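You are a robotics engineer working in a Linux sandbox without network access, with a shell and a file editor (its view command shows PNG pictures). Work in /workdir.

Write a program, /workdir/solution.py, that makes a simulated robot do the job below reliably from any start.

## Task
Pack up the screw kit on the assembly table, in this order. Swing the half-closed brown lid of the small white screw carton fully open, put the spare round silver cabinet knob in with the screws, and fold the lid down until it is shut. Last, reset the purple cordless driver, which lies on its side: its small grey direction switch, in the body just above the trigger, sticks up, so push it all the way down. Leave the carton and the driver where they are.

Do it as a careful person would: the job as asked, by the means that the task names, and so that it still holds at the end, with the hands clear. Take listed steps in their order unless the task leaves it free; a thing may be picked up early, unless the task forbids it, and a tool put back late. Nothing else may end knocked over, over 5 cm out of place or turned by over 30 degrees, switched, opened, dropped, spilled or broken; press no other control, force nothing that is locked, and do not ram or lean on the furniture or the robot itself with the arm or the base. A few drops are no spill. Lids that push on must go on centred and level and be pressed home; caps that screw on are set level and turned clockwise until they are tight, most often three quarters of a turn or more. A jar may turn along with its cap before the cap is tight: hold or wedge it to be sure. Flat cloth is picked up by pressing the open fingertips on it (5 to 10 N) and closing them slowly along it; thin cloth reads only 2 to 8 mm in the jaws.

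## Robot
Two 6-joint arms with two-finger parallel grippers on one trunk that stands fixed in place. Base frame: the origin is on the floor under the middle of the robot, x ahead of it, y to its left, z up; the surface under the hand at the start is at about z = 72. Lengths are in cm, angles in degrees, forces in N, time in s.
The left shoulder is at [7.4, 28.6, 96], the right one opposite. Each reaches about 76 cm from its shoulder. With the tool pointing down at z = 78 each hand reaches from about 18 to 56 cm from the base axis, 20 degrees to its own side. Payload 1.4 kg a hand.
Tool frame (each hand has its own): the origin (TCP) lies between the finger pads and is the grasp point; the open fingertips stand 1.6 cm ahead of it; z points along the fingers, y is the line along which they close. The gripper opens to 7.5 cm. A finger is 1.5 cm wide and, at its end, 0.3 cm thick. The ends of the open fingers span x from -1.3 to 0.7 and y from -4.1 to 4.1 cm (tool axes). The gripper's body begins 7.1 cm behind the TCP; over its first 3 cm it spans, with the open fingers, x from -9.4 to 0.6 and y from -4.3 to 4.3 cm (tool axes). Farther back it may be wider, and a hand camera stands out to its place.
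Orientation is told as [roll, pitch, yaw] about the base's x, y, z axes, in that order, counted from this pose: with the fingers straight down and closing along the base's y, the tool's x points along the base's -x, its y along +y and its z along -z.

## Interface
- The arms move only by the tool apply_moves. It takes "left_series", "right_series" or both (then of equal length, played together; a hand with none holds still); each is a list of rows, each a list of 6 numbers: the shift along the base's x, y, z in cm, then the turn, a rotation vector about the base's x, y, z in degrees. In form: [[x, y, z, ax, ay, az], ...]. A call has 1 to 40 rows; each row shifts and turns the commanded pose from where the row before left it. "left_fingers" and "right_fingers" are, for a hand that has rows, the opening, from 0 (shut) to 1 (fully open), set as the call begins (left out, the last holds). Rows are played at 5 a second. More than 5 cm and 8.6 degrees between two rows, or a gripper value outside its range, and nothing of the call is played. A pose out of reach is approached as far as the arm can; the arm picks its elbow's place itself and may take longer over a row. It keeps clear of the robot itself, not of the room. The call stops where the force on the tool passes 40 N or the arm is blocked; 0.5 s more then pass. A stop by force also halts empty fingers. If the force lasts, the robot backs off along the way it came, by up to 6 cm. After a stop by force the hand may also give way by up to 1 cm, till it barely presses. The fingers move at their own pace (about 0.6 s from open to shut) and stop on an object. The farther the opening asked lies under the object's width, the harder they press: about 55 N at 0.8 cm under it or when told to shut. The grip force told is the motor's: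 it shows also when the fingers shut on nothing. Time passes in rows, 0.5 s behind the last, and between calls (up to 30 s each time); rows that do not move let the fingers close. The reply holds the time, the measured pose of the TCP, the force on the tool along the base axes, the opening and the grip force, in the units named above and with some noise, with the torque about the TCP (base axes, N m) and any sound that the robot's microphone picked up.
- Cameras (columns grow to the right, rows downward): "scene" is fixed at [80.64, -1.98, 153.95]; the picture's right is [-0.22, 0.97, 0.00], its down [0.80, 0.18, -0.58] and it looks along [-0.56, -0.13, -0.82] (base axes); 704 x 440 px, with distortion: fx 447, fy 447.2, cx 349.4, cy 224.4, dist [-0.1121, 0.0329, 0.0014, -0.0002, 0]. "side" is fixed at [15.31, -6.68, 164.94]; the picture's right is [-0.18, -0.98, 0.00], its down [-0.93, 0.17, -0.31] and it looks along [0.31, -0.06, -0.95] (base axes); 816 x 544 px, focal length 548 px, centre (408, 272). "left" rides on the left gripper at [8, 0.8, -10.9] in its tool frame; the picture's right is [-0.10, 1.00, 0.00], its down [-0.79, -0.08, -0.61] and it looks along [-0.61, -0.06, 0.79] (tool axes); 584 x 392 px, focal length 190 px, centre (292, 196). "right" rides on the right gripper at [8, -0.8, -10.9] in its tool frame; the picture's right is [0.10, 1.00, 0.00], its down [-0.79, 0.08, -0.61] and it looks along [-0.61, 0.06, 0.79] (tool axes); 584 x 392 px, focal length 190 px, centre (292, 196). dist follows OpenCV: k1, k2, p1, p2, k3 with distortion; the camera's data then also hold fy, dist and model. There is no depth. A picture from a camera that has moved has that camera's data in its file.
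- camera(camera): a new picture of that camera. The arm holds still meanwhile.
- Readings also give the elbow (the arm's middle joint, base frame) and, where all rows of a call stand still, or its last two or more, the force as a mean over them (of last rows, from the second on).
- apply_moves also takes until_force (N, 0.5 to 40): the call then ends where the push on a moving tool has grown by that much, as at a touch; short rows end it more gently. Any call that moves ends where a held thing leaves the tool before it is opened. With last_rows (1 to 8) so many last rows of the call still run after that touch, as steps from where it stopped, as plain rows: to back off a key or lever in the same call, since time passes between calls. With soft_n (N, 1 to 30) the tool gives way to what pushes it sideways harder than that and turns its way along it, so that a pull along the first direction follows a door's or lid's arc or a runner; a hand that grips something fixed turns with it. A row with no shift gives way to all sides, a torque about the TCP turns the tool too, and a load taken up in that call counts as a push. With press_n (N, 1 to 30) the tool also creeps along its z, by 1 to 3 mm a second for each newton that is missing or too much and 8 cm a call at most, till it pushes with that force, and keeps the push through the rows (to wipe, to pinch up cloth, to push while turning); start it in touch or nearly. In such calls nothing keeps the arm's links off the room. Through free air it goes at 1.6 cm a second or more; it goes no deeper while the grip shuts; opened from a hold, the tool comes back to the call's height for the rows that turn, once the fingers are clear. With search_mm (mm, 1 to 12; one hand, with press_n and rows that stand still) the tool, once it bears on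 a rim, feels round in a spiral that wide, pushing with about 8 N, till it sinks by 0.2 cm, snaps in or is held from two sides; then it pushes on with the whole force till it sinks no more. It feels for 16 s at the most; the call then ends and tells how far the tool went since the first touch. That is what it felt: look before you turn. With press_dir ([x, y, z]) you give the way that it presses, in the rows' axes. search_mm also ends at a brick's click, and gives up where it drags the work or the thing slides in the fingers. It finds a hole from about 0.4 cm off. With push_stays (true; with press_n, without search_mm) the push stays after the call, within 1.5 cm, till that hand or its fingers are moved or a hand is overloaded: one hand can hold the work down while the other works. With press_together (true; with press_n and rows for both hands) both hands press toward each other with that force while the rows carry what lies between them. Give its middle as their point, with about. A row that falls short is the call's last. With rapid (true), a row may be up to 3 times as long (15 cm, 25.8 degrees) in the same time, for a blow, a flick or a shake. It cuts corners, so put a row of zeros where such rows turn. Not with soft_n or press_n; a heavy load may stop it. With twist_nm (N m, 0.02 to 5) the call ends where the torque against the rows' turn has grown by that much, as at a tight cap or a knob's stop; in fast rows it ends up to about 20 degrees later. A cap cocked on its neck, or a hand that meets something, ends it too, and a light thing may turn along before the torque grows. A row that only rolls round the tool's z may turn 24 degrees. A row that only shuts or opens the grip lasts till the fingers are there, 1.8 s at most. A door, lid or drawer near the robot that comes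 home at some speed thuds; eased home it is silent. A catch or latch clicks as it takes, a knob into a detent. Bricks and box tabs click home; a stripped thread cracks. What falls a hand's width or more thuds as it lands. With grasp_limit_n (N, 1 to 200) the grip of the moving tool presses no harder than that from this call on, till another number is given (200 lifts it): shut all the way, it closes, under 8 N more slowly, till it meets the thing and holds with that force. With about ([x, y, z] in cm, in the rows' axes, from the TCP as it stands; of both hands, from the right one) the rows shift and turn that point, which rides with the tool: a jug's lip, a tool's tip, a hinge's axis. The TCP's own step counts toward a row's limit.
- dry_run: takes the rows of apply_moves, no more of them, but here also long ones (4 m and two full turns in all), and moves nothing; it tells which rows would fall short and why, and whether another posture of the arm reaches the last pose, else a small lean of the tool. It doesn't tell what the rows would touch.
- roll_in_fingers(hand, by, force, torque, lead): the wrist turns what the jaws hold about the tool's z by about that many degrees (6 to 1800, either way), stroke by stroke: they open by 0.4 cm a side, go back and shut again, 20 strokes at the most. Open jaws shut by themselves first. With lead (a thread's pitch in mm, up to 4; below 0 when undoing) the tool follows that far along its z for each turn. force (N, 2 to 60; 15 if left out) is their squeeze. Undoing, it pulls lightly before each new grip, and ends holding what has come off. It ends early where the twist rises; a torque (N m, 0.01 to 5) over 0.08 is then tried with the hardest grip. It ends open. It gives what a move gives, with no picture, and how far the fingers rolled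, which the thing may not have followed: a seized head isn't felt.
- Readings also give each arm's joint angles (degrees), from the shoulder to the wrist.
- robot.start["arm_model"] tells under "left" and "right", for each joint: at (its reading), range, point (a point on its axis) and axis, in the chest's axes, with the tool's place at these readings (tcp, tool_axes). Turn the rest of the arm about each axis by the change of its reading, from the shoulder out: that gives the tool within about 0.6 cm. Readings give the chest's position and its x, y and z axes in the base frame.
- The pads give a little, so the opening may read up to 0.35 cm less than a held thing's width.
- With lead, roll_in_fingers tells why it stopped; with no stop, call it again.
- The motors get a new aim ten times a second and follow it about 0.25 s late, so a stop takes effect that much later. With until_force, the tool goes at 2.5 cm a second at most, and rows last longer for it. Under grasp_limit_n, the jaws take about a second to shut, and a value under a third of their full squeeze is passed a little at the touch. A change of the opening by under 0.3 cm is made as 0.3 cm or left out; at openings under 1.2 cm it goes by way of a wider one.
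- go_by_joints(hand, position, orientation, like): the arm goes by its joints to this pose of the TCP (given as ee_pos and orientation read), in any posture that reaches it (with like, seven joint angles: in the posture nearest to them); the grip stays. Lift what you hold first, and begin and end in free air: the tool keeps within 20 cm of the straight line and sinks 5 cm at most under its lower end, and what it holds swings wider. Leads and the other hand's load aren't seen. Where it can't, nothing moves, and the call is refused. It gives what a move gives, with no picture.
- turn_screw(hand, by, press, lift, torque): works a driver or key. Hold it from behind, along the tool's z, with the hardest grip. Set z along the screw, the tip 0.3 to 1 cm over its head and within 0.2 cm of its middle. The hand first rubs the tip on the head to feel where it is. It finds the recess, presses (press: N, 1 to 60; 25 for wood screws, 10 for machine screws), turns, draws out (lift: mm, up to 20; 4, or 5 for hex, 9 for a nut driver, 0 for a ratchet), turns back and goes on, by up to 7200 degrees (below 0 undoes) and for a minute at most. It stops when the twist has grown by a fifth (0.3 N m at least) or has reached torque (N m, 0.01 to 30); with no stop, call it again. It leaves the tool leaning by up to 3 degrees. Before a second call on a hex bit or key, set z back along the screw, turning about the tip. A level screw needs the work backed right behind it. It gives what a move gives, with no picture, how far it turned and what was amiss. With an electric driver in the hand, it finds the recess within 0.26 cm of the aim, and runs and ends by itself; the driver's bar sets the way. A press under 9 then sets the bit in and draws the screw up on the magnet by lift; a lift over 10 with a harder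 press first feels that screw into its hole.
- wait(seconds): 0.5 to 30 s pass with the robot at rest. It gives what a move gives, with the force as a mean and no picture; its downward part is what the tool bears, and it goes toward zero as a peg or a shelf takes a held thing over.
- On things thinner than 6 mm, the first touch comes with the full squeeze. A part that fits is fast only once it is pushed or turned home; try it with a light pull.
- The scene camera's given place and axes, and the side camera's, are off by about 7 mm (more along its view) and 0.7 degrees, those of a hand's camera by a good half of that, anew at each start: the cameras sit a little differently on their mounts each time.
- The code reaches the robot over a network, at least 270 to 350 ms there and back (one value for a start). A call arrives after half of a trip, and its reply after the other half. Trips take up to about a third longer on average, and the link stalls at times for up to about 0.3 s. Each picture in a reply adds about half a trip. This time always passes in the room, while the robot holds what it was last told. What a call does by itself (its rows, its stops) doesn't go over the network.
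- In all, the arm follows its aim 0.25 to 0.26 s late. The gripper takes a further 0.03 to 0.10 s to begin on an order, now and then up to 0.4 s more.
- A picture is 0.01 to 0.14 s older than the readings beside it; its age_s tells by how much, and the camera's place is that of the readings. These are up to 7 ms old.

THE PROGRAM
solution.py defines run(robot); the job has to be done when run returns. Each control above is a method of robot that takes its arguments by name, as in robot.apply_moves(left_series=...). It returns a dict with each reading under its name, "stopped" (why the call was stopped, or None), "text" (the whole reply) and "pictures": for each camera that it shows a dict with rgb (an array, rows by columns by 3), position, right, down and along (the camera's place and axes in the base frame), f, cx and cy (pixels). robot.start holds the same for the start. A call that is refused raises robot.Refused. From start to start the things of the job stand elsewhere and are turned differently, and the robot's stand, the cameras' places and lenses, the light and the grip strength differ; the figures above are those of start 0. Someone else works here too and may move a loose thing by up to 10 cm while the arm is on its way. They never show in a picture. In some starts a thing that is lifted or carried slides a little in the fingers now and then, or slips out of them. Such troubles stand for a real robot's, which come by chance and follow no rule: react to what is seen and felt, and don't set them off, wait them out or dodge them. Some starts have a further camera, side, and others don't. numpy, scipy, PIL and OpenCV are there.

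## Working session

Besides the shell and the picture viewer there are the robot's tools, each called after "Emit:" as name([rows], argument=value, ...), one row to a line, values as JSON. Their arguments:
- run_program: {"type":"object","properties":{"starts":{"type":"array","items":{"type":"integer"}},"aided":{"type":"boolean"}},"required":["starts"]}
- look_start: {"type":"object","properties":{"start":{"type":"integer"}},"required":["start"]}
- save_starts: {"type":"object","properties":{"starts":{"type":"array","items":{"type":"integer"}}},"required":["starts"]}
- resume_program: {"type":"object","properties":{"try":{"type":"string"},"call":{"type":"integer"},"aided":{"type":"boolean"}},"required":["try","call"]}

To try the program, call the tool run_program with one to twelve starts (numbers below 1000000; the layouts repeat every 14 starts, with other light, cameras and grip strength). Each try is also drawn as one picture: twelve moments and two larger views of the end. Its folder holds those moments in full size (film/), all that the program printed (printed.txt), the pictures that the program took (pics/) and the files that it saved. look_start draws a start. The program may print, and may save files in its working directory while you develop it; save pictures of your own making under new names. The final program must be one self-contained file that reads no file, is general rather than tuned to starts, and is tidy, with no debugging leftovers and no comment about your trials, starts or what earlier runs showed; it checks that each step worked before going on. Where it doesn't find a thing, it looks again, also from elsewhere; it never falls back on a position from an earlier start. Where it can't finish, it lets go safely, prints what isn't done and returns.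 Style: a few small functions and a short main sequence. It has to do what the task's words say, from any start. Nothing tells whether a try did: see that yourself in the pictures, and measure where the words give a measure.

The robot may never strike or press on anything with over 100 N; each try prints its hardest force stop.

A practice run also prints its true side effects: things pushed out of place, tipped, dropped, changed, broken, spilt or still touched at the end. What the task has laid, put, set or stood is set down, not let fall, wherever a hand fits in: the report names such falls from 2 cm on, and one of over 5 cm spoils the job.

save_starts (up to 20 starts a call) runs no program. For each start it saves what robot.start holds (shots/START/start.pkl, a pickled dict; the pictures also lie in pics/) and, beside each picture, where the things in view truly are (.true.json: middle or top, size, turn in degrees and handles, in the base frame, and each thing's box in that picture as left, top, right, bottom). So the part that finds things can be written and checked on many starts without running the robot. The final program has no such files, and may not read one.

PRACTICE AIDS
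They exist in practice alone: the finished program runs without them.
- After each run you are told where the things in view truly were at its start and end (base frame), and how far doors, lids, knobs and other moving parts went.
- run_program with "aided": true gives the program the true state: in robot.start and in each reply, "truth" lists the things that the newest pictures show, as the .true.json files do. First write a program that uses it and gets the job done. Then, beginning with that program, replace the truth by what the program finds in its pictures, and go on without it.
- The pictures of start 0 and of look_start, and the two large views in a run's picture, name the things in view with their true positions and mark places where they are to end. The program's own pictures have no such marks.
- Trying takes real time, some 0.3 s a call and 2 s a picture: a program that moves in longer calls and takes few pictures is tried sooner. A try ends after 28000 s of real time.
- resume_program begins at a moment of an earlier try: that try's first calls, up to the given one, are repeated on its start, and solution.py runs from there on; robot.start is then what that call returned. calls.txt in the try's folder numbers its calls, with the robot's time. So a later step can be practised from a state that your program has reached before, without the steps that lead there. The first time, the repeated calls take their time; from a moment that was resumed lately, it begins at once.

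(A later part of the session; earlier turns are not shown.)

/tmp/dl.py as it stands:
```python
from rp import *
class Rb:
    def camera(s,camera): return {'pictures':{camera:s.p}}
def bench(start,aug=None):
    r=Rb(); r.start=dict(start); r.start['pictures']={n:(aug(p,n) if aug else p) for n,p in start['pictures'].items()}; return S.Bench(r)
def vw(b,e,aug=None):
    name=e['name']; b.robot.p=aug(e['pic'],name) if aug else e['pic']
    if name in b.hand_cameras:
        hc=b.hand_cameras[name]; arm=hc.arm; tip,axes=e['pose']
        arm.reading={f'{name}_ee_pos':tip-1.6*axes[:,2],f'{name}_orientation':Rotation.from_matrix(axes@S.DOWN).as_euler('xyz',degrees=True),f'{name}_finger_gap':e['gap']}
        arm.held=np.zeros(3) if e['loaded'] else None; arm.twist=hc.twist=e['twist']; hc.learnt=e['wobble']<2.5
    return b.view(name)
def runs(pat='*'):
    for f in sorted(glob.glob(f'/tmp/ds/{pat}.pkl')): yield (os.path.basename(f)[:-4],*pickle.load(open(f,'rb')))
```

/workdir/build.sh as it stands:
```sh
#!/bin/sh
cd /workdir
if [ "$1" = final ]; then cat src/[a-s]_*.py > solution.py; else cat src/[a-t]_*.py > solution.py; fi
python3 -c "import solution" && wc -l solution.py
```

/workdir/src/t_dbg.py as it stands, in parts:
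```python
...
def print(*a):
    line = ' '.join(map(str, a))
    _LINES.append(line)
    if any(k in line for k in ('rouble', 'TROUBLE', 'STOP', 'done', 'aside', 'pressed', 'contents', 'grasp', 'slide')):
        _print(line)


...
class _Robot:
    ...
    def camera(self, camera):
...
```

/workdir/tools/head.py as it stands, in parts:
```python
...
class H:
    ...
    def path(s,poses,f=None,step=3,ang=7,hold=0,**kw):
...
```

```bash
cd /workdir; cat src/c_arm.py src/b_model.py
```

```text
# ---------------------------------------------------------------- arms

SHOULDER_OUT, SHOULDER_UP, UPPER_ARM, FOREARM, WRIST_LINK = 2.0, 96.0, 26.39, 25.23, 7.41
WRIST_TO_TIP = np.array([4.42, 0.0, 18.22])
TCP_TO_TIP = 1.6
OPENING = 7.5
INWARD = 0.3
# Azimuth, shoulder, elbow bend, wrist pitch, wrist yaw and roll. A straight elbow misreads forces.
JOINT_LOW = np.array([-110, -60, 18, -74, -80, -118])
JOINT_HIGH = np.array([110, 118, 150, 101.7, 80, 118])

# Balls (x, y, z, radius) that fill the hand, from the tip of the shut fingers, in tool axes.
FINGER = np.array([(0.4, 0.1, -0.2, 0.2), (-0.5, 0.1, -0.2, 0.2), (0.3, 0.25, -1.5, 0.35),
                   (-1.6, 0.25, -1.5, 0.35), (0.2, 0.45, -3, 0.5), (-1.4, 0.45, -3, 0.5),
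                   (-3, 0.45, -3, 0.5), (0, 0.9, -4.8, 0.8), (-2.2, 0.9, -4.8, 0.8),
                   (-4.4, 0.9, -4.8, 0.8), (-0.3, 1.5, -6.5, 1.1), (-3.3, 1.5, -6.5, 1.1),
                   (-6, 1.5, -6.5, 1.1), (-8.8, 1.3, -7.4, 1.1), (-0.3, 2.3, -8.2, 1.1),
                   (-4.5, 2.3, -8.2, 1.1), (-8.8, 2.3, -8.2, 1.1)])
BODY = np.r_[grid((-8.2, -4.5, -0.8), (-3.6, 0, 3.6), [-10.2], [1.6]),
             grid((1, 3, 5), [0], [-13.8], [1]),
             [(8.6, 0, -13.7, 2.5), (-4.5, 0, -14.5, 3.3), (-4.5, 0, -20, 5), (-4.5, 0, -26, 5)]]
CAMERA = np.array([8.0, 0.0, -12.5])
LOAD = np.array([(0, 0, 0.2, 2.0)])


def balls(gap, behind=0.0):
    """The hand with its fingers at some gap, from some way behind the tip on."""
    finger = FINGER + [0, gap / 2, 0, 0]
    hand = np.r_[finger, finger * [1, -1, 1, 1], BODY]
    return hand[-hand[:, 2] >= behind]


def clearance(tips, axes, hand, parts):
    """The least room between the parts and the hand's balls, for each pose."""
    points = tips[..., None, :] + hand[:, :3] @ np.swapaxes(axes, -1, -2)
    return np.min([(part.distance(points) - hand[:, 3]).min(-1) for part in parts], axis=0)


def lowest_corner(axes):
    """From the tip of the shut fingers to where they first meet something level."""
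    corners = grid((-0.55, 0.55), (-0.15, 0.15), [0]) @ np.swapaxes(axes, -1, -2)
    weights = np.exp(-corners[..., 2:] / 0.15)
    return (corners * weights).sum(-2) / weights.sum(-2)


def angle_between(first, second):
    return np.degrees(np.arccos(np.clip(((first * second).sum((-1, -2)) - 1) / 2, -1, 1)))


def slant(directions):
    """The angle between directions and straight down."""
    return np.degrees(np.arctan2(norm(directions[..., :2]), -directions[..., 2]))


def wrist_axes(azimuth, tilt, yaw, roll):
    """Tool axes for a tool that leans outward by tilt, sideways by yaw, and is then rolled."""
    return about(Z, azimuth) @ about(Y, -tilt) @ about(X, yaw) @ about(Z, roll) @ DOWN


def steps(poses, shift, swing):
    """Cut the straight ways between (tip, axes) poses into short steps."""
    result = []
    for (tip0, axes0), (tip1, axes1) in zip(poses, poses[1:]):
        spin = Rotation.from_matrix(axes1 @ axes0.T).as_rotvec(degrees=True)
        count = int(max(norm(tip1 - tip0) / shift, norm(spin) / swing) + 0.999) or 1
        result += [(tip0 + (tip1 - tip0) * part, turn(spin * part) @ axes0)
                   for part in np.arange(1, count + 1) / count]
    return result


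class Arm:
    """One arm. Its poses are (tip, axes): the point between the fingertips, and the tool's axes."""

    def __init__(self, robot, name):
        self.robot, self.name, self.reading = robot, name, robot.start
        first_joint = robot.start["arm_model"][name]["point"][0]
        self.base = np.add(first_joint, robot.start["chest position"]) * [1, 1, 0]
        self.side = np.sign(self.base[1])
        self.twist = np.eye(3)  # How the hand is really turned about its tip, from how it is read to be.
        self.held = None  # The middle of what the fingers hold, in tool axes from the tip.
        self.taken_at = None  # The pose in which they took it.

    @property
    def loaded(self):
        return self.held is not None

    def read(self, what):
        return np.array(self.reading[f"{self.name}_{what}"], float)

    @property
    def pose(self):
        axes = Rotation.from_euler("xyz", self.read("orientation"), degrees=True).as_matrix() @ DOWN
        return self.read("ee_pos") + TCP_TO_TIP * axes[:, 2], axes

    @property
    def eye(self):
        tip, axes = self.pose
        return tip + axes @ CAMERA

    @property
    def gap(self):
        return float(self.read("finger_gap"))

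    def azimuth(self, point):
        return np.degrees(np.arctan2(point[..., 1] - self.base[1], point[..., 0] - self.base[0]))

    def joints(self, tips, axes):
        """Inverse kinematics; the elbow's bend comes out negative where a pose is too far."""
        wrist = tips - axes @ WRIST_TO_TIP
        azimuth = self.azimuth(wrist)
        local = about(Z, -azimuth) @ axes @ DOWN
        tilt = np.degrees(np.arctan2(-local[..., 0, 2], local[..., 2, 2]))
        yaw = np.degrees(np.arcsin(np.clip(-local[..., 1, 2], -1, 1)))
        roll = np.degrees(np.arctan2(local[..., 1, 0], local[..., 1, 1]))
        sin, cos = polar(tilt)
        out = norm((wrist - self.base)[..., :2]) - SHOULDER_OUT - WRIST_LINK * sin
        up = wrist[..., 2] - SHOULDER_UP + WRIST_LINK * cos
        cosine = (out ** 2 + up ** 2 - UPPER_ARM ** 2 - FOREARM ** 2) / (2 * UPPER_ARM * FOREARM)
        bend = np.degrees(np.arccos(np.clip(cosine, -1, 1))) - 100 * np.maximum(cosine - 1, 0)
        sin, cos = polar(bend)
        shoulder = np.degrees(np.arctan2(out, up) - np.arctan2(FOREARM * sin, UPPER_ARM + FOREARM * cos))
        return np.stack([azimuth, shoulder, bend, 180 - tilt - shoulder - bend, yaw, roll], -1)

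    def forward(self, joints):
        azimuth, shoulder, bend, pitch, yaw, roll = np.moveaxis(joints, -1, 0)
        sin, cos = polar(np.stack([shoulder, shoulder + bend, shoulder + bend + pitch], -1))
        links = [UPPER_ARM, FOREARM, WRIST_LINK]
        out, up = SHOULDER_OUT + sin @ links, SHOULDER_UP + cos @ links
        wrist = self.base + out[..., None] * (about(Z, azimuth) @ X) + up[..., None] * Z
        axes = wrist_axes(azimuth, 180 - shoulder - bend - pitch, yaw, roll)
        return wrist + axes @ WRIST_TO_TIP, axes

    def slack(self, tips, axes):
        """How many degrees the joints keep from their ends at these poses."""
        joints = self.joints(tips, axes)
        return np.minimum(joints - JOINT_LOW, JOINT_HIGH - joints).min(-1)

    def attitudes(self, point, step=10):
        """A spread of tool axes with which this arm might work at a point."""
        tilt, yaw, roll = grid(np.arange(-30, 76, step / 2), range(-60, 61, step), range(-120, 121, step)).T
        return wrist_axes(np.full_like(tilt, self.azimuth(point)), tilt, yaw, roll)

    def play(self, poses, gap=None, rest=0, **options):
        """Play a row for each pose, and some rows at rest. Tells whether nothing stopped the hand.

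        The rows count from where the hand is read to be, which makes up for the arm's sag.
        """
        rows = []
        for (tip0, axes0), (tip1, axes1) in zip([self.pose] + poses, poses):
            shift = tip1 - tip0 - TCP_TO_TIP * (axes1 - axes0)[:, 2]
            rows.append([*shift, *Rotation.from_matrix(axes1 @ axes0.T).as_rotvec(degrees=True)])
        rows = np.array(rows + [[0] * 6] * rest, float).tolist()
        if gap is not None:
            options[f"{self.name}_fingers"] = float(np.clip(gap / OPENING, 0, 1))
        for first in range(0, len(rows), 40):
            self.reading = self.robot.apply_moves(**{f"{self.name}_series": rows[first:first + 40]}, **options)
            if self.reading["stopped"]:
                return False
        return True

    def move(self, poses, step=1.5, **options):
        """Go straight from pose to pose."""
        return self.play(steps([self.pose] + list(poses), step, min(4 * step, 7)), **options)

    def settle(self, goal, tolerance=0.2, tries=4, leeway=0.8):
        """Close in on a pose; it is a trouble to stay short of the tolerance by more than the leeway."""
        for _ in range(tries):
            if norm(goal[0] - self.pose[0]) > tolerance and not self.move([goal], 1, rest=1):
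                raise Trouble(f"the {self.name} hand was stopped")
        if norm(goal[0] - self.pose[0]) > tolerance + leeway:
            raise Trouble(f"the {self.name} hand does not get to its place")

    def approach(self, goal, way):
        """Close in on a pose one way, in shrinking steps: to and fro, the joints' friction throws the hand off."""
        for short in (3.4, 2.1, 1.1, 0.45, 0):
            if not self.move([(goal[0] - short * way, goal[1])], 0.5, rest=1):
                raise Trouble(f"the {self.name} hand was stopped")
        self.settle(goal, 0.55, 2)

    def withdraw(self, *shifts):
        """Draw back by some shifts in turn, however hard the hand was pressing."""
        for shift in shifts:
            tip, axes = self.pose
            self.settle((tip + shift, axes), 1.0)

    def bear_down(self, goal, force):
        """Sink toward a pose in short steps that keep over it, and press there with some force."""
        tip, axes = goal
        for height in (3.5, 2.6, 2.0, 1.5, 1.1, 0.8):
            self.move([(tip + height * Z, axes)], 0.4, rest=1)
        # The soft joints turn a push straight down into one that also slides outward.
        inward = about(Z, self.azimuth(tip)) @ X * -INWARD
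        self.play([], rest=20, press_n=force, press_dir=(inward - Z).tolist())

    def grip(self, gap, force=40):
        self.play([], gap=gap, rest=5, grasp_limit_n=force)

    def route(self, goal, hand, parts):
        """Poses that lead to the goal by the joints, lifted over the parts as far as needed."""
        first, last = self.joints(*self.pose), self.joints(*goal)
        part = np.linspace(0, 1, 81)[:, None]
        raised = np.minimum(1, 5 * np.minimum(part, 1 - part))
        best = (-np.inf, None)
        for lift, fold, wait in product((0, 6, 12, 20, 30, 45), (0, 25, -12), (0, 0.15)):
            across = np.clip((part - wait) / (1 - 2 * wait), 0, 1)
            joints = first + (last - first) * across + raised * [0, -lift - fold / 2, fold, 0, 0, 0]
            tips, axes = self.forward(np.clip(joints, JOINT_LOW + 3 * raised, JOINT_HIGH - 3 * raised))
            room = clearance(tips, axes, hand, parts)
            wanted = np.min([room[end] + 0.3 * norm(tips - tips[end]) for end in (0, -1)], axis=0)
            score = min((room - np.minimum(wanted, 3)).min(), -0.2) - (lift + abs(fold) / 2 + 10 * wait) / 100
            if score > best[0]:
                best = score, list(zip(tips, axes))
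        return best[1]

    def travel(self, goal, parts, gap=None):
        """Go through the air to the goal."""
        hand = np.r_[balls(max(self.gap, gap or 0)), LOAD[:self.loaded]]
        poses, kept = self.route(goal, hand, parts), [self.pose]
        for pose, after in zip(poses[1:], poses[2:]):
            swing = np.abs(self.joints(*after) - self.joints(*kept[-1])).max()
            if swing > 7 or len(steps([kept[-1], after], 3, 7)) > 1:
                kept.append(pose)
        if not self.play(steps(kept + [goal], 3, 7), gap, rest=2) or norm(self.pose[0] - goal[0]) > 4:
            raise Trouble(f"the {self.name} hand was held up on its way")

    def park(self, parts):
        goal = self.forward(np.array([self.side * 80, -10, 95, 80, 0, 0.0]))
        if norm(self.pose[0] - goal[0]) > 4:
            self.travel(goal, parts, None if self.loaded else OPENING)


# ---------------------------------------------------------------- shapes

class Part:
    """A convex solid of one colour."""

    def __init__(self, name, colour, corners):
        self.name, self.colour, self.corners = name, colour, np.asarray(corners, float)
        self.planes = np.unique(ConvexHull(self.corners).equations.round(4), axis=0)

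    def placed(self, rotation, shift):
        part = copy.copy(self)
        normals = self.planes[:, :3] @ rotation.T
        part.corners = self.corners @ rotation.T + shift
        part.planes = np.c_[normals, self.planes[:, 3] - normals @ shift]
        return part

    def distance(self, points):
        return (points @ self.planes[:, :3].T + self.planes[:, 3]).max(-1)

    def entry(self, eye, rays):
        """At what multiple of each ray from the eye the solid begins; infinity for a miss."""
        slope = rays @ self.planes[:, :3].T + 1e-12
        crossing = -(self.planes[:, :3] @ eye + self.planes[:, 3]) / slope
        enter = np.where(slope < 0, crossing, 0).max(-1)
        leave = np.where(slope > 0, crossing, np.inf).min(-1)
        return np.where(enter < leave, enter, np.inf)


def lathe(axis, centre, *profile):
    """Corners of a round solid from its (place along the axis, radius) pairs."""
    ring = about(axis, np.arange(0, 360, 18)) @ np.roll(axis, 1)
    return np.concatenate([centre + at * axis + radius * ring for at, radius in profile])


def block(xs, ys, zs, bevel):
    """Corners of a box with bevelled edges."""
    x, y, z = np.add([xs, ys, zs], [bevel, -bevel])
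    return np.r_[grid(xs, y, z), grid(x, ys, z), grid(x, y, zs)]


def section(y, left, right, half, bevel=0.27):
    """Corners of a bevelled cross-section at some y."""
    return np.r_[grid((left, right), [y], (bevel - half, half - bevel)),
                 grid((left + bevel, right - bevel), [y], (-half, half))]


def moved(parts, rotation, shift):
    return [part.placed(rotation, np.asarray(shift, float)) for part in parts]


HINGE = np.array([-4.98, 0.0, 7.66])
LID_OPEN = 170.0
FLAP_RADIUS = 10.1
BOX = [Part("wall", "white", grid((4.82, 5), (-6, 6), (0, 7.5))),
       Part("wall", "white", grid((-5, -4.82), (-6, 6), (0, 7.5))),
       Part("wall", "white", grid((-5, 5), (5.82, 6), (0, 7.5))),
       Part("wall", "white", grid((-5, 5), (-6, -5.82), (0, 7.5))),
       Part("floor", "not table", grid((-4.82, 4.82), (-5.82, 5.82), (0, 0.1)))]
LID = [Part("lid", "brown", grid((0, 10.04), (-6, 6), (-0.02, 0.02))),
       Part("flap", "white", grid((10.01, 10.13), (-5.5, 5.5), (-1.96, 0)))]
KNOB = [Part("head", "steel", lathe(Z, 0, (0, 1.49), (0.4, 1.59), (0.86, 1.42), (1.45, 0.58))),
        Part("stem", "steel", lathe(Z, 0, (1.45, 0.58), (2.3, 0.58))),
        Part("flange", "steel", lathe(Z, 0, (2.3, 0.48), (2.72, 0.91)))]
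# The driver's origin is the switch's middle; its x runs along the bit and its y toward the motor.
DRIVER = [Part("motor", "purple", lathe(X, 3.39 * Y, (-4.41, 2.26), (-3.05, 2.88), (6.44, 2.88), (7.65, 2.33))),
          Part("cap", "white", lathe(X, 3.39 * Y, (-5.56, 2.24), (-4.41, 2.24))),
          Part("collar", "purple", lathe(X, 3.39 * Y, (8.02, 2.4), (9.92, 1.95))),
          Part("chuck", "dark", lathe(X, 3.39 * Y, (9.92, 1.19), (12.9, 0.8))),
          Part("neck", "white", np.r_[section(1.6, -2.64, 1.61, 1.55), section(-2.52, -1.94, 1.68, 1.45)]),
          Part("handle", "white", np.r_[section(-2.52, -1.94, 1.68, 1.45), section(-9.4, -2.86, 0.86, 1.4)]),
          Part("trigger", "steel", block((1.44, 3.57), (-2.69, -0.31), (-0.82, 0.82), 0.2)),
          Part("foot", "purple", block((-3.94, 6.05), (-11.24, -9.4), (-3, 3), 0.4)),
          Part("rail", "purple", grid((-3.66, 5.59), (-12.02, -11.24), (-3, 3))),
          Part("battery", "white", block((-4.32, 6.68), (-16.47, -12.02), (-3.6, 3.6), 0.5))]
SWITCH_FLUSH = np.array([0, 0.07, 4.72])
SWITCH_TRAVEL = 0.8
FURNITURE = [Part("table", None, grid((0, 150), (-150, 150), (0, TABLE))),
             Part("chest", None, grid((-10, 16), (-45, 45), (0, 88)))]


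def stand(parts, pose):
    """The parts of a thing at pose = (x, y, z, yaw, state); z is the table's height under it."""
    return moved(parts, about(Z, pose[3]), pose[:3])


def on_thing(pose, points):
    """Base coordinates of points given in a thing's own frame."""
    return np.asarray(points, float) @ about(Z, pose[3]).T + pose[:3]


def carton_parts(pose):
    """The carton's x runs from the hinge to the front, and its state is the lid's angle."""
    return stand(BOX + moved(LID, about(Y, -pose[4]), HINGE), pose)


def knob_parts(pose):
    """The knob's state is how far its stem leans from upright toward its x."""
    parts = moved(moved(KNOB, np.eye(3), -Z), about(Y, pose[4]), 0 * Z)
    return stand(moved(parts, np.eye(3), -Z * min(part.corners[:, 2].min() for part in parts)), pose)


def driver_parts(pose):
    """The driver's state is how far its switch sticks up."""
    switch = Part("switch", "steel", lathe(Z, 0, (1.5, 0.44), (1.62 + pose[4], 0.44)))
    return stand(moved(DRIVER + [switch], about(X, -2.4), 3.1 * Z), pose)


def on_arc(carton, radius, angle, along=0.0):
    """Points at some distance and angle from the carton's hinge."""
    sin, cos = polar(angle)
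    return on_thing(carton, HINGE + np.stack(np.broadcast_arrays(radius * cos, along, radius * sin), -1))


def except_for(parts, *names):
    return [part for part in parts if part.name not in names]


def levelled(parts, level):
    """The parts with the table, and what may lie about on it, at some height."""
    return [part.placed(np.eye(3), (level - TABLE) * Z) if part.name in ("table", "clutter") else part
            for part in parts]


def middle_of(parts):
    corners = np.concatenate([part.corners for part in parts])
    return (corners.min(0) + corners.max(0)) / 2


def hidden(point, eyes, parts):
    """From which of the eyes the parts hide a point."""
    return np.min([part.entry(point, eyes - point) for part in parts], axis=0) < 1
```

```bash
cd /workdir; cat src/g_bench.py src/e_eyes.py; cat /tmp/rep.txt; ls runs | tail -12
```

```text
# ---------------------------------------------------------------- the bench

# One pose of a way of working, for many ways at once. The hand's balls have to clear the parts by the least room.
Stage = namedtuple("Stage", "tip axes hand parts least", defaults=[0.1])
HEADROOM = [Part("headroom", None, grid((20, 150), (-150, 150), (0, TABLE + 18)))]
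CLUTTER = [Part("clutter", None, grid((20, 150), (-150, 150), (0, TABLE + 4.5)))]
SURVEY_POINTS = grid((50, 62, 40), (-12, 12), [TABLE + 2])


def shortfall(value, wanted, least):
    """A penalty that grows as a margin falls short, and rules out what has less than the least."""
    return np.where(value < least, np.inf, 4 * np.maximum(1 - value / wanted, 0) ** 2)


def plan(arms, course):
    """The best way through a course as (score, arm, poses), or None.

    course(arm) gives the merits of many ways and their stages.
    """
    best = None
    for arm in arms:
        merit, stages = course(arm)
        axes = np.array([stage.axes for stage in stages])
        tips = np.array([np.broadcast_to(stage.tip, (len(merit), 3)) for stage in stages])
        scores = merit - shortfall(arm.slack(tips, axes).min(0), 8, 1.5)
        for batch in np.array_split(np.argsort(-scores), len(scores) // 100 + 1):
            if scores[batch].max(initial=-np.inf) <= (best[0] if best else -np.inf):
                break
            rooms = [clearance(tips[at, batch], arm.twist @ axes[at, batch], stage.hand, stage.parts)
                     for at, stage in enumerate(stages)]
            totals = scores[batch] - shortfall(np.array(rooms), 1.5, [[stage.least] for stage in stages]).max(0)
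            if totals.max() > (best[0] if best else -np.inf):
                way = batch[totals.argmax()]
                best = totals.max(), arm, list(zip(tips[:, way], axes[:, way]))
    return best


def viewing(point, distance, parts, like=None, telling=lambda eyes: 0.0):
    """The course of a single pose from which the hand's camera sees a point well."""
    def course(arm):
        axes = arm.attitudes(point)
        tips = point - distance * axes[:, :, 2]
        eyes = tips + axes @ CAMERA
        merit = telling(eyes) - ((slant(point - eyes) - 33) / 12) ** 2 - slant(axes[:, :, 2]) / 30
        merit -= angle_between(axes, arm.pose[1] if like is None else like) / 40
        return merit, [Stage(tips, axes, balls(OPENING) + [0, 0, 0, 1.5], parts)]
    return course


class Bench:
    """The robot and what it knows of the table."""

    def __init__(self, robot):
        self.robot = robot
        self.arms = [Arm(robot, "left"), Arm(robot, "right")]
        self.hand_cameras = {arm.name: HandCamera(arm) for arm in self.arms}
        self.carton, self.knob, self.driver = self.things = Carton(), Knob(), Driver()
        self.spent_eyes = []  # Places of a hand's camera from which a further look is not wanted.
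        self.table_colours = {name: self.prepare(name, picture).table_colour()
                              for name, picture in robot.start["pictures"].items()}

    def parts(self, *without):
        return FURNITURE + [part for thing in self.things if thing not in without for part in thing.parts]

    def obstacles(self, arm):
        return self.parts(self.knob) if arm.loaded else self.parts()

    def parts_with_lid(self, angle, *without):
        return self.parts(self.carton, *without) + carton_parts(np.r_[self.carton.pose[:4], angle])

    def prepare(self, name, picture):
        view = View(picture)
        return self.hand_cameras[name].correct(view) if name in self.hand_cameras else view

    def view(self, name):
        view = self.prepare(name, self.robot.camera(camera=name)["pictures"][name])
        view.sort_colours(self.table_colours[name])
        return view

    def look(self, name, thing, view=None):
        """Look for a thing through a camera. Big things also show how a hand is really turned."""
        view = view or self.view(name)
        if thing is self.knob:
            return thing.sight(view.without(self.carton.parts + self.driver.parts))
        sighting = thing.sight(view)
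        if sighting:
            thing.seen_by_hand = name in self.hand_cameras
            if thing.seen_by_hand:
                self.hand_cameras[name].learn(view, sighting)
        return sighting

    def plan(self, course, what, arm=None):
        way = plan([arm] if arm else self.arms, course)
        if way is None:
            raise Trouble(f"no hand can {what}")
        return way[1:]

    def afresh(self, course):
        """The same course, but shunning first poses from which a further look is not wanted."""
        def shunning(arm):
            merit, stages = course(arm)
            eyes = stages[0].tip + stages[0].axes @ CAMERA
            return merit - sum(3 * np.exp(-(norm(eyes - eye) / 8) ** 2) for eye in self.spent_eyes), stages
        return shunning

    def park(self, *arms):
        for arm in arms or self.arms:
            arm.park(self.parts())

    def go(self, arm, pose, gap=None):
        self.park(*[other for other in self.arms if other is not arm])
        arm.travel(pose, self.obstacles(arm), gap)

    def viewpoints(self):
        """The names of the cameras, each when it has a view of the table: the fixed ones first."""
        self.park()
        yield from (name for name in self.table_colours if name not in self.hand_cameras)
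        for far_side, point in product((False, True), SURVEY_POINTS):
            arm = self.arms[int((point[1] < 0) != far_side)]
            way = None if arm.loaded else plan([arm], viewing(point, 24, self.parts() + HEADROOM))
            if way:
                self.go(arm, way[2][0], OPENING)
                yield arm.name

    def search(self, *things):
        """Search the table for things, from one place after another. Returns those not found."""
        missing = list(things)
        for name in self.viewpoints():
            view = self.view(name)
            for thing in (self.carton, self.driver, self.knob):
                sighting = (thing in missing or self.knob in missing) and self.look(name, thing, view)
                if sighting and name in self.hand_cameras:
                    view = sighting.view
                if sighting and thing in missing:
                    missing.remove(thing)
            if not missing:
                break
        return missing

    def find(self, *things):
        for thing in self.search(*things):
            raise Trouble(f"the {thing.name} is nowhere to be seen")

    def inspect(self, arm, thing, like=None, telling=lambda eyes: 0.0):
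        """See a thing from close by, from new places until it is as expected; like is the hand's best attitude."""
        for distance in (15, 20, 17, 15):
            course = self.afresh(viewing(middle_of(thing.parts), distance, self.obstacles(arm), like, telling))
            self.go(arm, self.plan(course, f"see the {thing.name}", arm)[1][0], None if arm.loaded else OPENING)
            before, sighting = thing.pose, self.look(arm.name, thing)
            if sighting and norm(thing.pose[:2] - before[:2]) < 5 and abs(thing.pose[4] - before[4]) < 20:
                return sighting
            self.spent_eyes.append(arm.eye)
            if not sighting:
                self.find(thing)
        raise Trouble(f"the {thing.name} cannot be made out from close by")

    def lid_angle(self, arm, expected):
        """See how far the lid is open, from where its angle shows best."""
        self.carton.pose[4], self.carton.lid_known = expected, False
        self.inspect(arm, self.carton, telling=self.carton.telling)
        self.carton.pose[4], self.carton.lid_known = np.clip(self.carton.pose[4], 0, LID_OPEN), True
        return self.carton.pose[4]

    def look_anew(self):
        """Take nothing for granted about the carton and the driver."""
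        self.carton.lid_known = False
        self.find(self.carton, self.driver)
        arm = min(self.arms, key=lambda arm: norm(arm.base - self.carton.pose[:3]))
        self.lid_angle(arm, self.carton.pose[4])
        self.spent_eyes.append(arm.eye)
class HandCamera:
    """The camera on a hand, with what has been learnt of how it really sits and points."""

    def __init__(self, arm):
        self.arm, self.brightest, self.shift = arm, 0, np.zeros(3)
        self.level, self.learnt = TABLE, False

    def calibrate(self, view, tip, axes):
        """Find the open fingertips, dark against the brightest that has been seen behind them."""
        self.brightest = np.maximum(self.brightest, view.shades[..., 0])
        apexes = tip + grid([0.7], (-3.9, 3.9), [0]) @ axes.T
        seen = []
        for column, row in view.project(apexes).astype(int):
            window = self.brightest[row - 20:row + 25, column - 20:column + 21]
            finger, ground = np.percentile(window, [3, 70])
            spots = ndimage.label(window < np.log((np.exp(finger) + np.exp(ground)) / 2))[0]
            rows, columns = np.nonzero(spots == np.argmax(np.bincount(spots[-1], weights=spots[-1] > 0)))
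            if ground - finger < 0.7 or rows.min() == 0:
                return
            seen.append([column - 20 + columns[rows <= rows.min() + 1].mean(), row - 20 + rows.min() - 0.5])
        fit = least_squares(lambda shift: np.r_[(view.project(apexes - axes @ shift) - seen).ravel(), shift / 0.4],
                            np.zeros(3))
        if fit.cost < 15:
            self.shift = fit.x

    def correct(self, view):
        """Set a fresh view's camera right, and blank out the fingers in it."""
        (tip, axes), gap = self.arm.pose, self.arm.gap
        if gap > OPENING - 0.2:
            self.calibrate(view, tip, axes)
        view.eye = view.eye + axes @ self.shift
        for finger in np.split(balls(gap)[:2 * len(FINGER)], 2):
            view.blank(tip + finger[:, :3] @ axes.T, finger[:, 3] + 0.35)
        view.free[int(view.project(tip + axes @ [0.7, 0, -5.5])[1]):] = 0
        if self.arm.loaded:
            view.blank(tip + lathe(Z, 0, (0, 2)) @ view.axes.T, 0.5)
        view.pivot, view.wobble, view.level = tip, 2.0 if self.learnt else 3.0, self.level
        return view.turned(Rotation.from_matrix(self.arm.twist).as_rotvec(degrees=True))

    def learn(self, view, sighting):
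        self.arm.twist = sighting.view.axes @ view.axes.T @ self.arm.twist
        self.level, self.learnt = sighting.pose[2], True




def _run(robot):
    b = Bench(robot)
    survey(b)
    out = []
    for k in range(5):
        try:
            if b.knob.pose is None:
                b.find(b.knob)
            arm = pick_knob(b)
            g = arm.gap
            tip, axes = arm.pose
            arm.move([(tip + 2 * Z + 2 * Y, axes), (tip + 2 * Z, axes), (tip, axes)], 0.5)
            check_hold(arm)
            r = b.robot.camera(camera=arm.name)
            t = [t for t in r['truth'] if t['name'] == 'cabinet knob']
            out.append(f"{b.knob.pose[4]:.0f}:{g:.2f}>{arm.gap:.2f} t{t[0]['tilt'] if t else None}")
            tip, axes = arm.taken_at
            set_down(b, arm, [(tip - back * axes[:, 2] + 0.1 * Z, axes) for back in (5, 1.5, 0)])
            b.park()
        except Trouble as e:
            out.append(str(e))
            let_go(b)
    print('done', out)
068_start317
068_start331
068_start345
069_start303
070_start303
070_start311
070_start320
071_start303
071_start309
071_start331
071_start359
072_start303
```

```bash
cd /workdir; cat solution.py | head -50; sed -n 1,40p runs/071_start303/calls.txt | cut -c1-200; cat runs/071_start303/printed.txt | tail -20 | cut -c1-300; cat /tmp/mv.py
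```

```text
import numpy as np
def run(robot):
    def show(r): print(r['t'], r['left_ee_pos'], r['left_orientation'], r['left_finger_gap'], r['left_ft_force'])
    show(robot.camera(camera='left'))
    show(robot.apply_moves(left_series=[[0]*6]*5))
    for gap in (3.6, 2.6, 2.0, 0):
        show(robot.apply_moves(left_series=[[0]*6]*5, left_fingers=gap/7.5, grasp_limit_n=40))
        r = robot.camera(camera='left')
        print([t['centre'] for t in r['truth'] if t['name']=='cabinet knob'])
1 5.2 s apply_moves
2 10.5 s apply_moves
3 10.9 s camera
4 22.5 s apply_moves
5 22.9 s camera
6 31.3 s apply_moves
7 31.7 s camera
8 34.2 s apply_moves
9 34.6 s camera
10 43.3 s apply_moves
11 43.6 s camera
12 46.6 s apply_moves
13 47.0 s camera
14 49.8 s apply_moves
15 51.4 s apply_moves
16 53.1 s apply_moves
17 54.6 s apply_moves
18 55.8 s apply_moves
19 59.0 s apply_moves
20 60.7 s apply_moves
21 69.6 s apply_moves
22 78.9 s apply_moves
23 79.3 s camera
24 82.1 s apply_moves
25 82.4 s camera
26 85.1 s apply_moves
27 86.8 s apply_moves
28 88.4 s apply_moves
29 89.9 s apply_moves
30 91.3 s apply_moves
31 94.2 s apply_moves
32 96.4 s apply_moves
33 100.1 s apply_moves
34 100.4 s camera
35 102.3 s apply_moves
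36 103.5 s apply_moves
37 105.6 s apply_moves
38 107.1 s apply_moves
39 109.0 s apply_moves
40 110.8 s apply_moves
  STOP left None | ['left hand out of reach, approached as far as the arm can: row 1 (row 1: the arm is stretched; short by 0.0 cm and 4.0 degrees)']
done ['the knob is not in the fingers', '-0:1.62>1.62 t0', '-0:1.61>1.61 t16', '-0:1.65>1.64 t4', '-0:1.61>1.61 t15']
from dl import *
for d in sys.argv[1:]:
    d='/workdir/runs/'+d; print('==',d); print('\n'.join(l[:130] for l in open(d+'/debug.txt').read().split('\n') if 'scene' not in l or 'knob' in l))
    for m in pickle.load(open(d+'/moves.pkl','rb')):
        if m['pose'][0][2]<82 and m['step'] in('pick_knob','set_down','move_knob_aside'): print(f"  t{m['t']:.0f} n{m['n']}",m['pose'][0],'off',None if m['goal'] is None else m['pose'][0]-m['goal'][0],f"gap {m['gap']:.2f}",m['F'].round(0),m['joints'].round(0))
```

```bash
cd /workdir; cat > solution.py <<'E'
import numpy as np
def run(robot):
    def show(r): print(r['t'], r['left_ee_pos'], r['left_orientation'], r['left_finger_gap'], r['left_ft_force'])
    def knob():
        r = robot.camera(camera='left')
        print([{k: v for k, v in t.items() if k in ('centre', 'middle', 'tilt')} for t in r['truth'] if t['name']=='cabinet knob'])
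    show(robot.start)
    knob()
    for gap in (3.6, 2.6, 2.0, 0):
        show(robot.apply_moves(left_series=[[0]*6]*5, left_fingers=gap/7.5, grasp_limit_n=40))
        knob()
E
./build.sh >/dev/null; cp solution.py /tmp/dbg_build.py; python3 /tmp/mv.py 071_start303 2>&1 | head -60 | cut -c1-200
cat > solution.py <<'E'
import numpy as np
def run(robot):
    def show(r): print(r['t'], r['left_ee_pos'], r['left_orientation'], r['left_finger_gap'], r['left_ft_force'])
    def knob():
        r = robot.camera(camera='left')
        print([{k: v for k, v in t.items() if k in ('centre', 'middle', 'tilt')} for t in r['truth'] if t['name']=='cabinet knob'])
    show(robot.start)
    knob()
    for gap in (3.6, 2.6, 2.0, 0):
        show(robot.apply_moves(left_series=[[0]*6]*5, left_fingers=gap/7.5, grasp_limit_n=40))
        knob()
E
```

```text
== /workdir/runs/071_start303
  #1 scene knob [66.4 10.3 72.   0.  -0. ] c0.81 e1.00 err [-0.1  0.7 -0.   0.  -0. ]
pick_knob 10.5
  #2 left carton [ 56.    1.   73.5 274.7  40. ] c0.90 e0.97 err [ 0.1 -1.1  1.5 -0.3  0.2]
  #2 left knob [67.9  8.8 72.  -0.1  0. ] c0.79 e1.00 err [ 1.4 -0.8  0.  -0.1  0. ]
  #3 left knob [66.9  8.8 73.3 -0.1 -0. ] c0.75 e1.00 err [ 0.4 -0.8  1.3 -0.1 -0. ]
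  #4 left knob [67.1  8.8 73.3 -0.2 -0. ] c0.71 e0.94 err [ 0.6 -0.8  1.3 -0.2 -0. ]
  #5 left knob [67.   8.8 73.3  0.1 -0. ] c0.76 e0.97 err [ 0.5 -0.8  1.3  0.1 -0. ]
  #6 left knob [66.9  8.8 73.2  0.1 -0. ] c0.76 e0.95 err [ 0.4 -0.8  1.2  0.1 -0. ]
   grasp left gap 5.2 bank -0.03 slant 44 [-15.  76.  26.  39. -23. -24.]
   hold 0.00
let_go 59.0
pick_knob 69.6
  #7 left knob [67.6  7.3 73.3  0.1 -0. ] c0.75 e0.97 err [ 0.4 -1.1  1.3  0.1 -0. ]
  #8 left knob [67.6  7.6 73.3 -0.1 -0. ] c0.74 e1.00 err [ 0.4 -0.8  1.3 -0.1 -0. ]
   grasp left gap 5.1 bank 0.00 slant 48 [-14.  79.  22.  39. -29. -30.]
   hold 1.62
   hold 1.62
   hold 1.62
set_down 100.1
   hold 1.62
   hold 1.62
   hold 1.62
  STOP left None | ['left hand out of reach, approached as far as the arm can: row 1 (row 1: the arm is stretched; short by 0.0 cm
pick_knob 125.4
  #10 left knob [67.4  7.5 73.3  0.1 -0. ] c0.85 e0.94 err [ 0.1 -0.7  1.3  0.1 -0. ]
   grasp left gap 5.1 bank -0.36 slant 35 [-12.  78.  28.  43. -19. 113.]
   hold 1.61
   hold 1.61
   hold 1.61
set_down 153.4
   hold 1.61
   hold 1.61
   hold 1.61
pick_knob 176.7
  #12 left knob [67.7  7.  73.3 -0.2 -0. ] c0.75 e0.97 err [ 0.3 -1.   1.3 -0.2 -0. ]
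   grasp left gap 5.2 bank 0.03 slant 50 [-15.  77.  28.  33. -29. -30.]
   hold 1.66
   hold 1.65
   hold 1.64
set_down 204.8
   hold 1.64
   hold 1.65
   hold 1.62
pick_knob 226.6
  #14 left knob [67.4  7.4 73.4 -0.  -0. ] c0.86 e0.95 err [ 0.1 -0.7  1.4 -0.  -0. ]
   grasp left gap 5.1 bank -0.36 slant 35 [-12.  78.  28.  44. -19. 113.]
   hold 1.61
   hold 1.61
   hold 1.61
set_down 254.1
   hold 1.61
   hold 1.61
   hold 1.61
done ['the knob is not in the fingers', '-0:1.62>1.62 t0', '-0:1.61>1.61 t16', '-0:1.65>1.64 t4', '-0:1.61>1.61 t15']
  t31 n30 [66.64 10.54 78.65] off [ 0.88 -0.54  1.23] gap 5.20 [ 2. -0.  1.] [ 13.  65.   0.  56.  18.  66. -25.]
  t34 n1 [64.01 11.24 76.35] off [-0.91  0.13 -2.46] gap 5.20 [ 7. -2. -2.] [ 12.  65.   0.  59.  21.  66. -26.]
  t43 n32 [65.59 11.09 80.58] off [0.53 0.   1.74] gap 5.20 [ 2. -1.  1.] [ 12.  61.   0.  58.  21.  66. -26.]
  t47 n1 [64.97 11.2  78.73] off [ 0.02  0.09 -0.1 ] gap 5.20 [-4.  0.  0.] [ 12.  62.   0.  59.  21.  66. -26.]
  t50 n4 [65.84 10.36 77.83] off [0.18 0.11 0.22] gap 5.20 [-15.   4.   2.] [ 13.  66.   0.  53.  23.  66. -25.]
```

Emit:
resume_program(try="071_start303", call=18, aided=true)

```text
start 303: the program ran to its end; ended at 67 s after 9 calls; force stops 0; side effects: none; picture: runs/073_start303/film.png
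truly, at the start (base frame, cm): carton lid middle [55.8, 2.9, 83.1], turned to 39.8 degrees (shut 0.0, open 170.0); cabinet knob middle [66.5, 9.6, 73.3], turned 90.0 degrees; open screw carton middle [55.9, 2.1, 75.7], turned 95.0 degrees; cordless driver direction switch middle [62.2, -16.0, 75.5], slid to 0.8 (shut 0.0, open 0.8); carcass screw middle [51.7, 0.4, 72.8], turned 101.0 degrees; carcass screw middle [53.9, 1.1, 72.8], turned 96.0 degrees; carcass screw middle [55.6, 3.4, 72.8], turned 93.0 degrees; carcass screw middle [58.1, 1.3, 72.8], turned 100.0 degrees; carcass screw middle [60.2, 3.4, 72.8], turned 102.0 degrees
truly, at the end (base frame, cm): carton lid middle [55.8, 2.9, 83.1], turned to 39.8 degrees (shut 0.0, open 170.0); cabinet knob middle [67.3, 8.4, 73.3], turned 106.0 degrees; open screw carton middle [55.9, 2.1, 75.7], turned 95.0 degrees; cordless driver direction switch middle [62.2, -16.0, 75.5], slid to 0.8 (shut 0.0, open 0.8); driver bit middle [72.5, 12.5, 72.3], turned 138.0 degrees; carcass screw middle [58.1, 1.3, 72.8], turned 100.0 degrees; carcass screw middle [55.6, 3.4, 72.8], turned 93.0 degrees; carcass screw middle [53.9, 1.1, 72.8], turned 96.0 degrees; tape measure middle [75.9, 21.1, 73.7], turned 130.0 degrees; carcass screw middle [51.7, 0.4, 72.8], turned 101.0 degrees; cordless driver middle [63.4, -19.2, 75.2], turned -18.0 degrees; cordless driver chuck middle [74.5, -16.5, 74.9], turned to -0.0 degrees (shut 0.0, open 360.0); cordless driver trigger middle [64.4, -18.4, 75.1], slid to -0.0 (shut 0.0, open 0.8); battery pack middle [59.0, -29.8, 75.7], turned -18.0 degrees; battery release button middle [64.5, -31.8, 75.7], turned to -0.0 degrees (shut 0.0, open 10.0)
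truly, parts that move: carton lid turns from 0 (shut) to 170 (open) degrees: 39.8 at the start, 39.8 to 39.8 on the way, 39.8 at the end; cordless driver direction switch slides from 0 (shut) to 8 (open) mm: 8 at the start, 8 to 8 on the way, 8 at the end; cordless driver chuck turns from 0 (shut) to 360 (open) degrees: -0 at the start, -0 to -0 on the way, -0 at the end; cordless driver trigger slides from 0 (shut) to 8 (open) mm: -0 at the start, -0 to -0 on the way, -0 at the end; battery release button turns from 0 (shut) to 10 (open) degrees: -0 at the start, -0 to -0 on the way, -0 at the end
55.8 [66.49, 9.31, 76.44] [-2.2, -44.0, -45.6] 5.2 [-9.4, 2.5, 1.4]
[{'centre': [66.5, 9.6, 73.3], 'tilt': 0}]
58.5 [66.3, 9.31, 75.56] [-2.7, -43.3, -45.3] 3.5 [9.9, -1.8, -1.1]
[{'centre': [66.5, 9.6, 73.3], 'tilt': 0}]
60.9 [66.25, 9.31, 75.54] [-2.8, -43.3, -45.3] 2.5 [6.4, -1.5, -0.2]
[{'centre': [66.8, 8.9, 73.3], 'tilt': 0}]
63.4 [66.22, 9.28, 75.57] [-2.8, -43.3, -45.3] 2.0 [4.4, -0.7, -1.2]
[{'centre': [66.8, 8.7, 73.3], 'tilt': 0}]
66.2 [66.27, 9.33, 75.58] [-2.5, -43.2, -45.3] 0.0 [4.1, -0.5, 0.4]
[{'centre': [67.3, 8.4, 73.3], 'tilt': 0}]
```

```bash
cd /workdir; python3 - <<'E'
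import pickle, numpy as np
np.set_printoptions(precision=2, suppress=True)
import sys; sys.path.insert(0,'/workdir')
for m in pickle.load(open('runs/071_start303/moves.pkl','rb')):
    if 42<m['t']<62 or 82<m['t']<97: print(f"t{m['t']:.1f} n{m['n']}",m['pose'][0],'goal',None if m['goal'] is None else m['goal'][0],f"gap {m['gap']:.2f}",m['F'].round(0),m['joints'].round(1))
E
cat > solution.py <<'E'
import numpy as np
def run(robot):
    def show(r): print(r['t'], r['left_ee_pos'], r['left_orientation'], r['left_finger_gap'], r['left_ft_force'], r['left_joint angles'])
    show(robot.start)
    for k in range(3): show(robot.wait(seconds=0.5))
    for k in range(3): show(robot.apply_moves(left_series=[[0]*6]))
    show(robot.apply_moves(left_series=[[0]*6]*5, grasp_limit_n=40))
    show(robot.apply_moves(left_series=[[0]*6]*5, left_fingers=0.6))
E
```

```text
t43.3 n32 [65.59 11.09 80.58] goal [65.06 11.09 78.84] gap 5.20 [ 2. -1.  1.] [ 12.3  60.8   0.   58.5  20.6  65.8 -25.8]
t46.6 n1 [64.97 11.2  78.73] goal [64.96 11.1  78.83] gap 5.20 [-4.  0.  0.] [ 12.4  62.4   0.   58.6  21.   65.7 -25.8]
t49.8 n4 [65.84 10.36 77.83] goal [65.66 10.25 77.61] gap 5.20 [-15.   4.   2.] [ 13.   66.5   0.   52.8  22.6  66.1 -25. ]
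t51.4 n3 [66.17  9.65 76.63] goal [66.26  9.57 76.67] gap 5.20 [-13.   3.   2.] [ 13.6  69.4   0.   49.6  22.8  66.5 -24.6]
t53.1 n3 [66.72  9.06 76.07] goal [66.72  9.05 75.95] gap 5.20 [-11.   2.   0.] [ 14.1  72.5   0.   44.8  24.2  66.7 -24.2]
t54.6 n2 [67.21  8.71 75.41] goal [67.02  8.71 75.48] gap 5.20 [-11.   2.   0.] [ 14.3  75.4   0.   40.5  25.5  66.9 -24. ]
t55.8 n1 [67.23  8.47 75.28] goal [67.22  8.48 75.16] gap 5.20 [-10.   3.   1.] [ 14.5  75.9   0.   39.8  25.7  67.  -23.8]
t59.0 n0 [66.94  8.53 74.3 ] goal None gap 0.00 [ 7. -1. -1.] [ 14.6  76.9   0.   39.6  25.8  67.4 -23.8]
t60.7 n4 [66.58  8.68 79.27] goal [66.94  8.53 80.3 ] gap 0.00 [-2.  1. -3.] [ 14.6  72.4   0.   36.9  33.9  67.3 -23.9]
t82.1 n2 [65.72  9.48 78.92] goal [65.67  9.95 78.43] gap 5.11 [0. 0. 2.] [ 12.4  62.4   0.   61.9  13.   59.7 -32.1]
t85.1 n4 [66.25  9.38 77.42] goal [66.4   9.28 77.57] gap 5.11 [-10.   2.   2.] [ 12.4  68.1   0.   52.6  19.7  59.7 -31.7]
t86.8 n3 [67.06  8.83 76.36] goal [66.96  8.49 76.7 ] gap 5.11 [-12.   2.   1.] [ 12.8  73.3   0.   44.1  23.4  60.3 -30.9]
t88.4 n3 [67.64  7.63 76.26] goal [67.39  7.88 76.03] gap 5.11 [ 4. -0.  0.] [ 13.9  75.5   0.   40.4  23.5  61.  -29.9]
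t89.9 n2 [67.45  7.58 75.6 ] goal [67.67  7.49 75.6 ] gap 5.11 [-10.   3.   1.] [ 14.   76.4   0.   39.8  23.8  61.  -29.9]
t91.3 n2 [67.91  7.22 75.33] goal [67.86  7.21 75.3 ] gap 5.11 [-13.   4.   2.] [ 14.2  78.9   0.   35.7  25.1  61.1 -29.9]
t94.2 n0 [68.1   7.11 75.2 ] goal None gap 1.62 [ 4. -1.  1.] [ 14.3  80.    0.   33.6  25.8  61.  -30. ]
t96.4 n7 [65.18 10.26 78.44] goal [65.71 10.25 79.64] gap 1.62 [12. -2. -2.] [ 12.   65.    0.   55.   22.5  60.2 -31.9]
```

Emit:
resume_program(try="071_start303", call=18, aided=true)

```text
start 303: the program ran to its end; ended at 67 s after 8 calls; force stops 0; side effects: none; picture: runs/074_start303/film.png
truly, at the start (base frame, cm): carton lid middle [55.8, 2.9, 83.1], turned to 39.8 degrees (shut 0.0, open 170.0); cabinet knob middle [66.5, 9.6, 73.3], turned 90.0 degrees; open screw carton middle [55.9, 2.1, 75.7], turned 95.0 degrees; cordless driver direction switch middle [62.2, -16.0, 75.5], slid to 0.8 (shut 0.0, open 0.8); carcass screw middle [51.7, 0.4, 72.8], turned 101.0 degrees; carcass screw middle [53.9, 1.1, 72.8], turned 96.0 degrees; carcass screw middle [55.6, 3.4, 72.8], turned 93.0 degrees; carcass screw middle [58.1, 1.3, 72.8], turned 100.0 degrees; carcass screw middle [60.2, 3.4, 72.8], turned 102.0 degrees
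truly, at the end (base frame, cm): carton lid middle [55.8, 2.9, 83.1], turned to 39.8 degrees (shut 0.0, open 170.0); cabinet knob middle [66.5, 9.6, 73.3], turned 90.0 degrees; open screw carton middle [55.9, 2.1, 75.7], turned 95.0 degrees; cordless driver direction switch middle [62.2, -16.0, 75.5], slid to 0.8 (shut 0.0, open 0.8); driver bit middle [72.5, 12.5, 72.3], turned 138.0 degrees; carcass screw middle [58.1, 1.3, 72.8], turned 100.0 degrees; carcass screw middle [55.6, 3.4, 72.8], turned 93.0 degrees; tape measure middle [75.9, 21.1, 73.7], turned 130.0 degrees; carcass screw middle [53.9, 1.1, 72.8], turned 96.0 degrees; carcass screw middle [51.7, 0.4, 72.8], turned 101.0 degrees; cordless driver middle [63.4, -19.2, 75.2], turned -18.0 degrees; cordless driver chuck middle [74.5, -16.5, 74.9], turned to -0.0 degrees (shut 0.0, open 360.0); cordless driver trigger middle [64.4, -18.4, 75.1], slid to -0.0 (shut 0.0, open 0.8); battery pack middle [59.0, -29.8, 75.7], turned -18.0 degrees; battery release button middle [64.5, -31.8, 75.7], turned to -0.0 degrees (shut 0.0, open 10.0)
truly, parts that move: carton lid turns from 0 (shut) to 170 (open) degrees: 39.8 at the start, 39.8 to 39.8 on the way, 39.8 at the end; cordless driver direction switch slides from 0 (shut) to 8 (open) mm: 8 at the start, 8 to 8 on the way, 8 at the end; cordless driver chuck turns from 0 (shut) to 360 (open) degrees: -0 at the start, -0 to -0 on the way, -0 at the end; cordless driver trigger slides from 0 (shut) to 8 (open) mm: -0 at the start, -0 to -0 on the way, -0 at the end; battery release button turns from 0 (shut) to 10 (open) degrees: -0 at the start, -0 to -0 on the way, -0 at the end
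55.8 [66.49, 9.31, 76.44] [-2.2, -44.0, -45.6] 5.2 [-9.4, 2.5, 1.4] [14.5, 75.9, 0.0, 39.8, 25.7, 67.0, -23.8]
57.1 [66.49, 9.3, 76.44] [-2.2, -44.0, -45.6] 5.2 [-9.0, 2.6, 2.3] [14.5, 75.9, 0.0, 39.8, 25.7, 67.0, -23.8]
58.4 [66.49, 9.3, 76.44] [-2.1, -44.0, -45.7] 5.2 [-8.6, 2.4, 1.6] [14.5, 75.9, 0.0, 39.7, 25.7, 67.0, -23.8]
59.8 [66.49, 9.29, 76.44] [-2.1, -44.0, -45.7] 5.2 [-8.6, 2.3, 1.5] [14.6, 75.9, 0.0, 39.7, 25.7, 67.0, -23.8]
60.8 [66.49, 9.28, 76.45] [-2.1, -44.0, -45.7] 5.2 [-9.5, 2.7, 1.4] [14.6, 75.9, 0.0, 39.7, 25.7, 67.0, -23.8]
61.9 [66.49, 9.28, 76.45] [-2.1, -44.0, -45.7] 5.2 [-8.8, 2.5, 0.9] [14.6, 75.9, 0.0, 39.7, 25.7, 67.0, -23.8]
62.9 [66.5, 9.27, 76.45] [-2.1, -44.0, -45.7] 5.2 [-7.9, 1.5, 0.8] [14.6, 76.0, 0.0, 39.7, 25.7, 67.0, -23.8]
64.8 [66.5, 9.26, 76.45] [-2.1, -44.0, -45.7] 5.2 [-8.0, 2.1, 1.5] [14.6, 76.0, 0.0, 39.7, 25.7, 67.0, -23.8]
66.8 [66.5, 9.22, 76.42] [-2.1, -44.0, -45.7] 4.5 [-6.0, 1.9, 1.2] [14.6, 76.0, 0.0, 39.5, 25.8, 67.0, -23.8]
```

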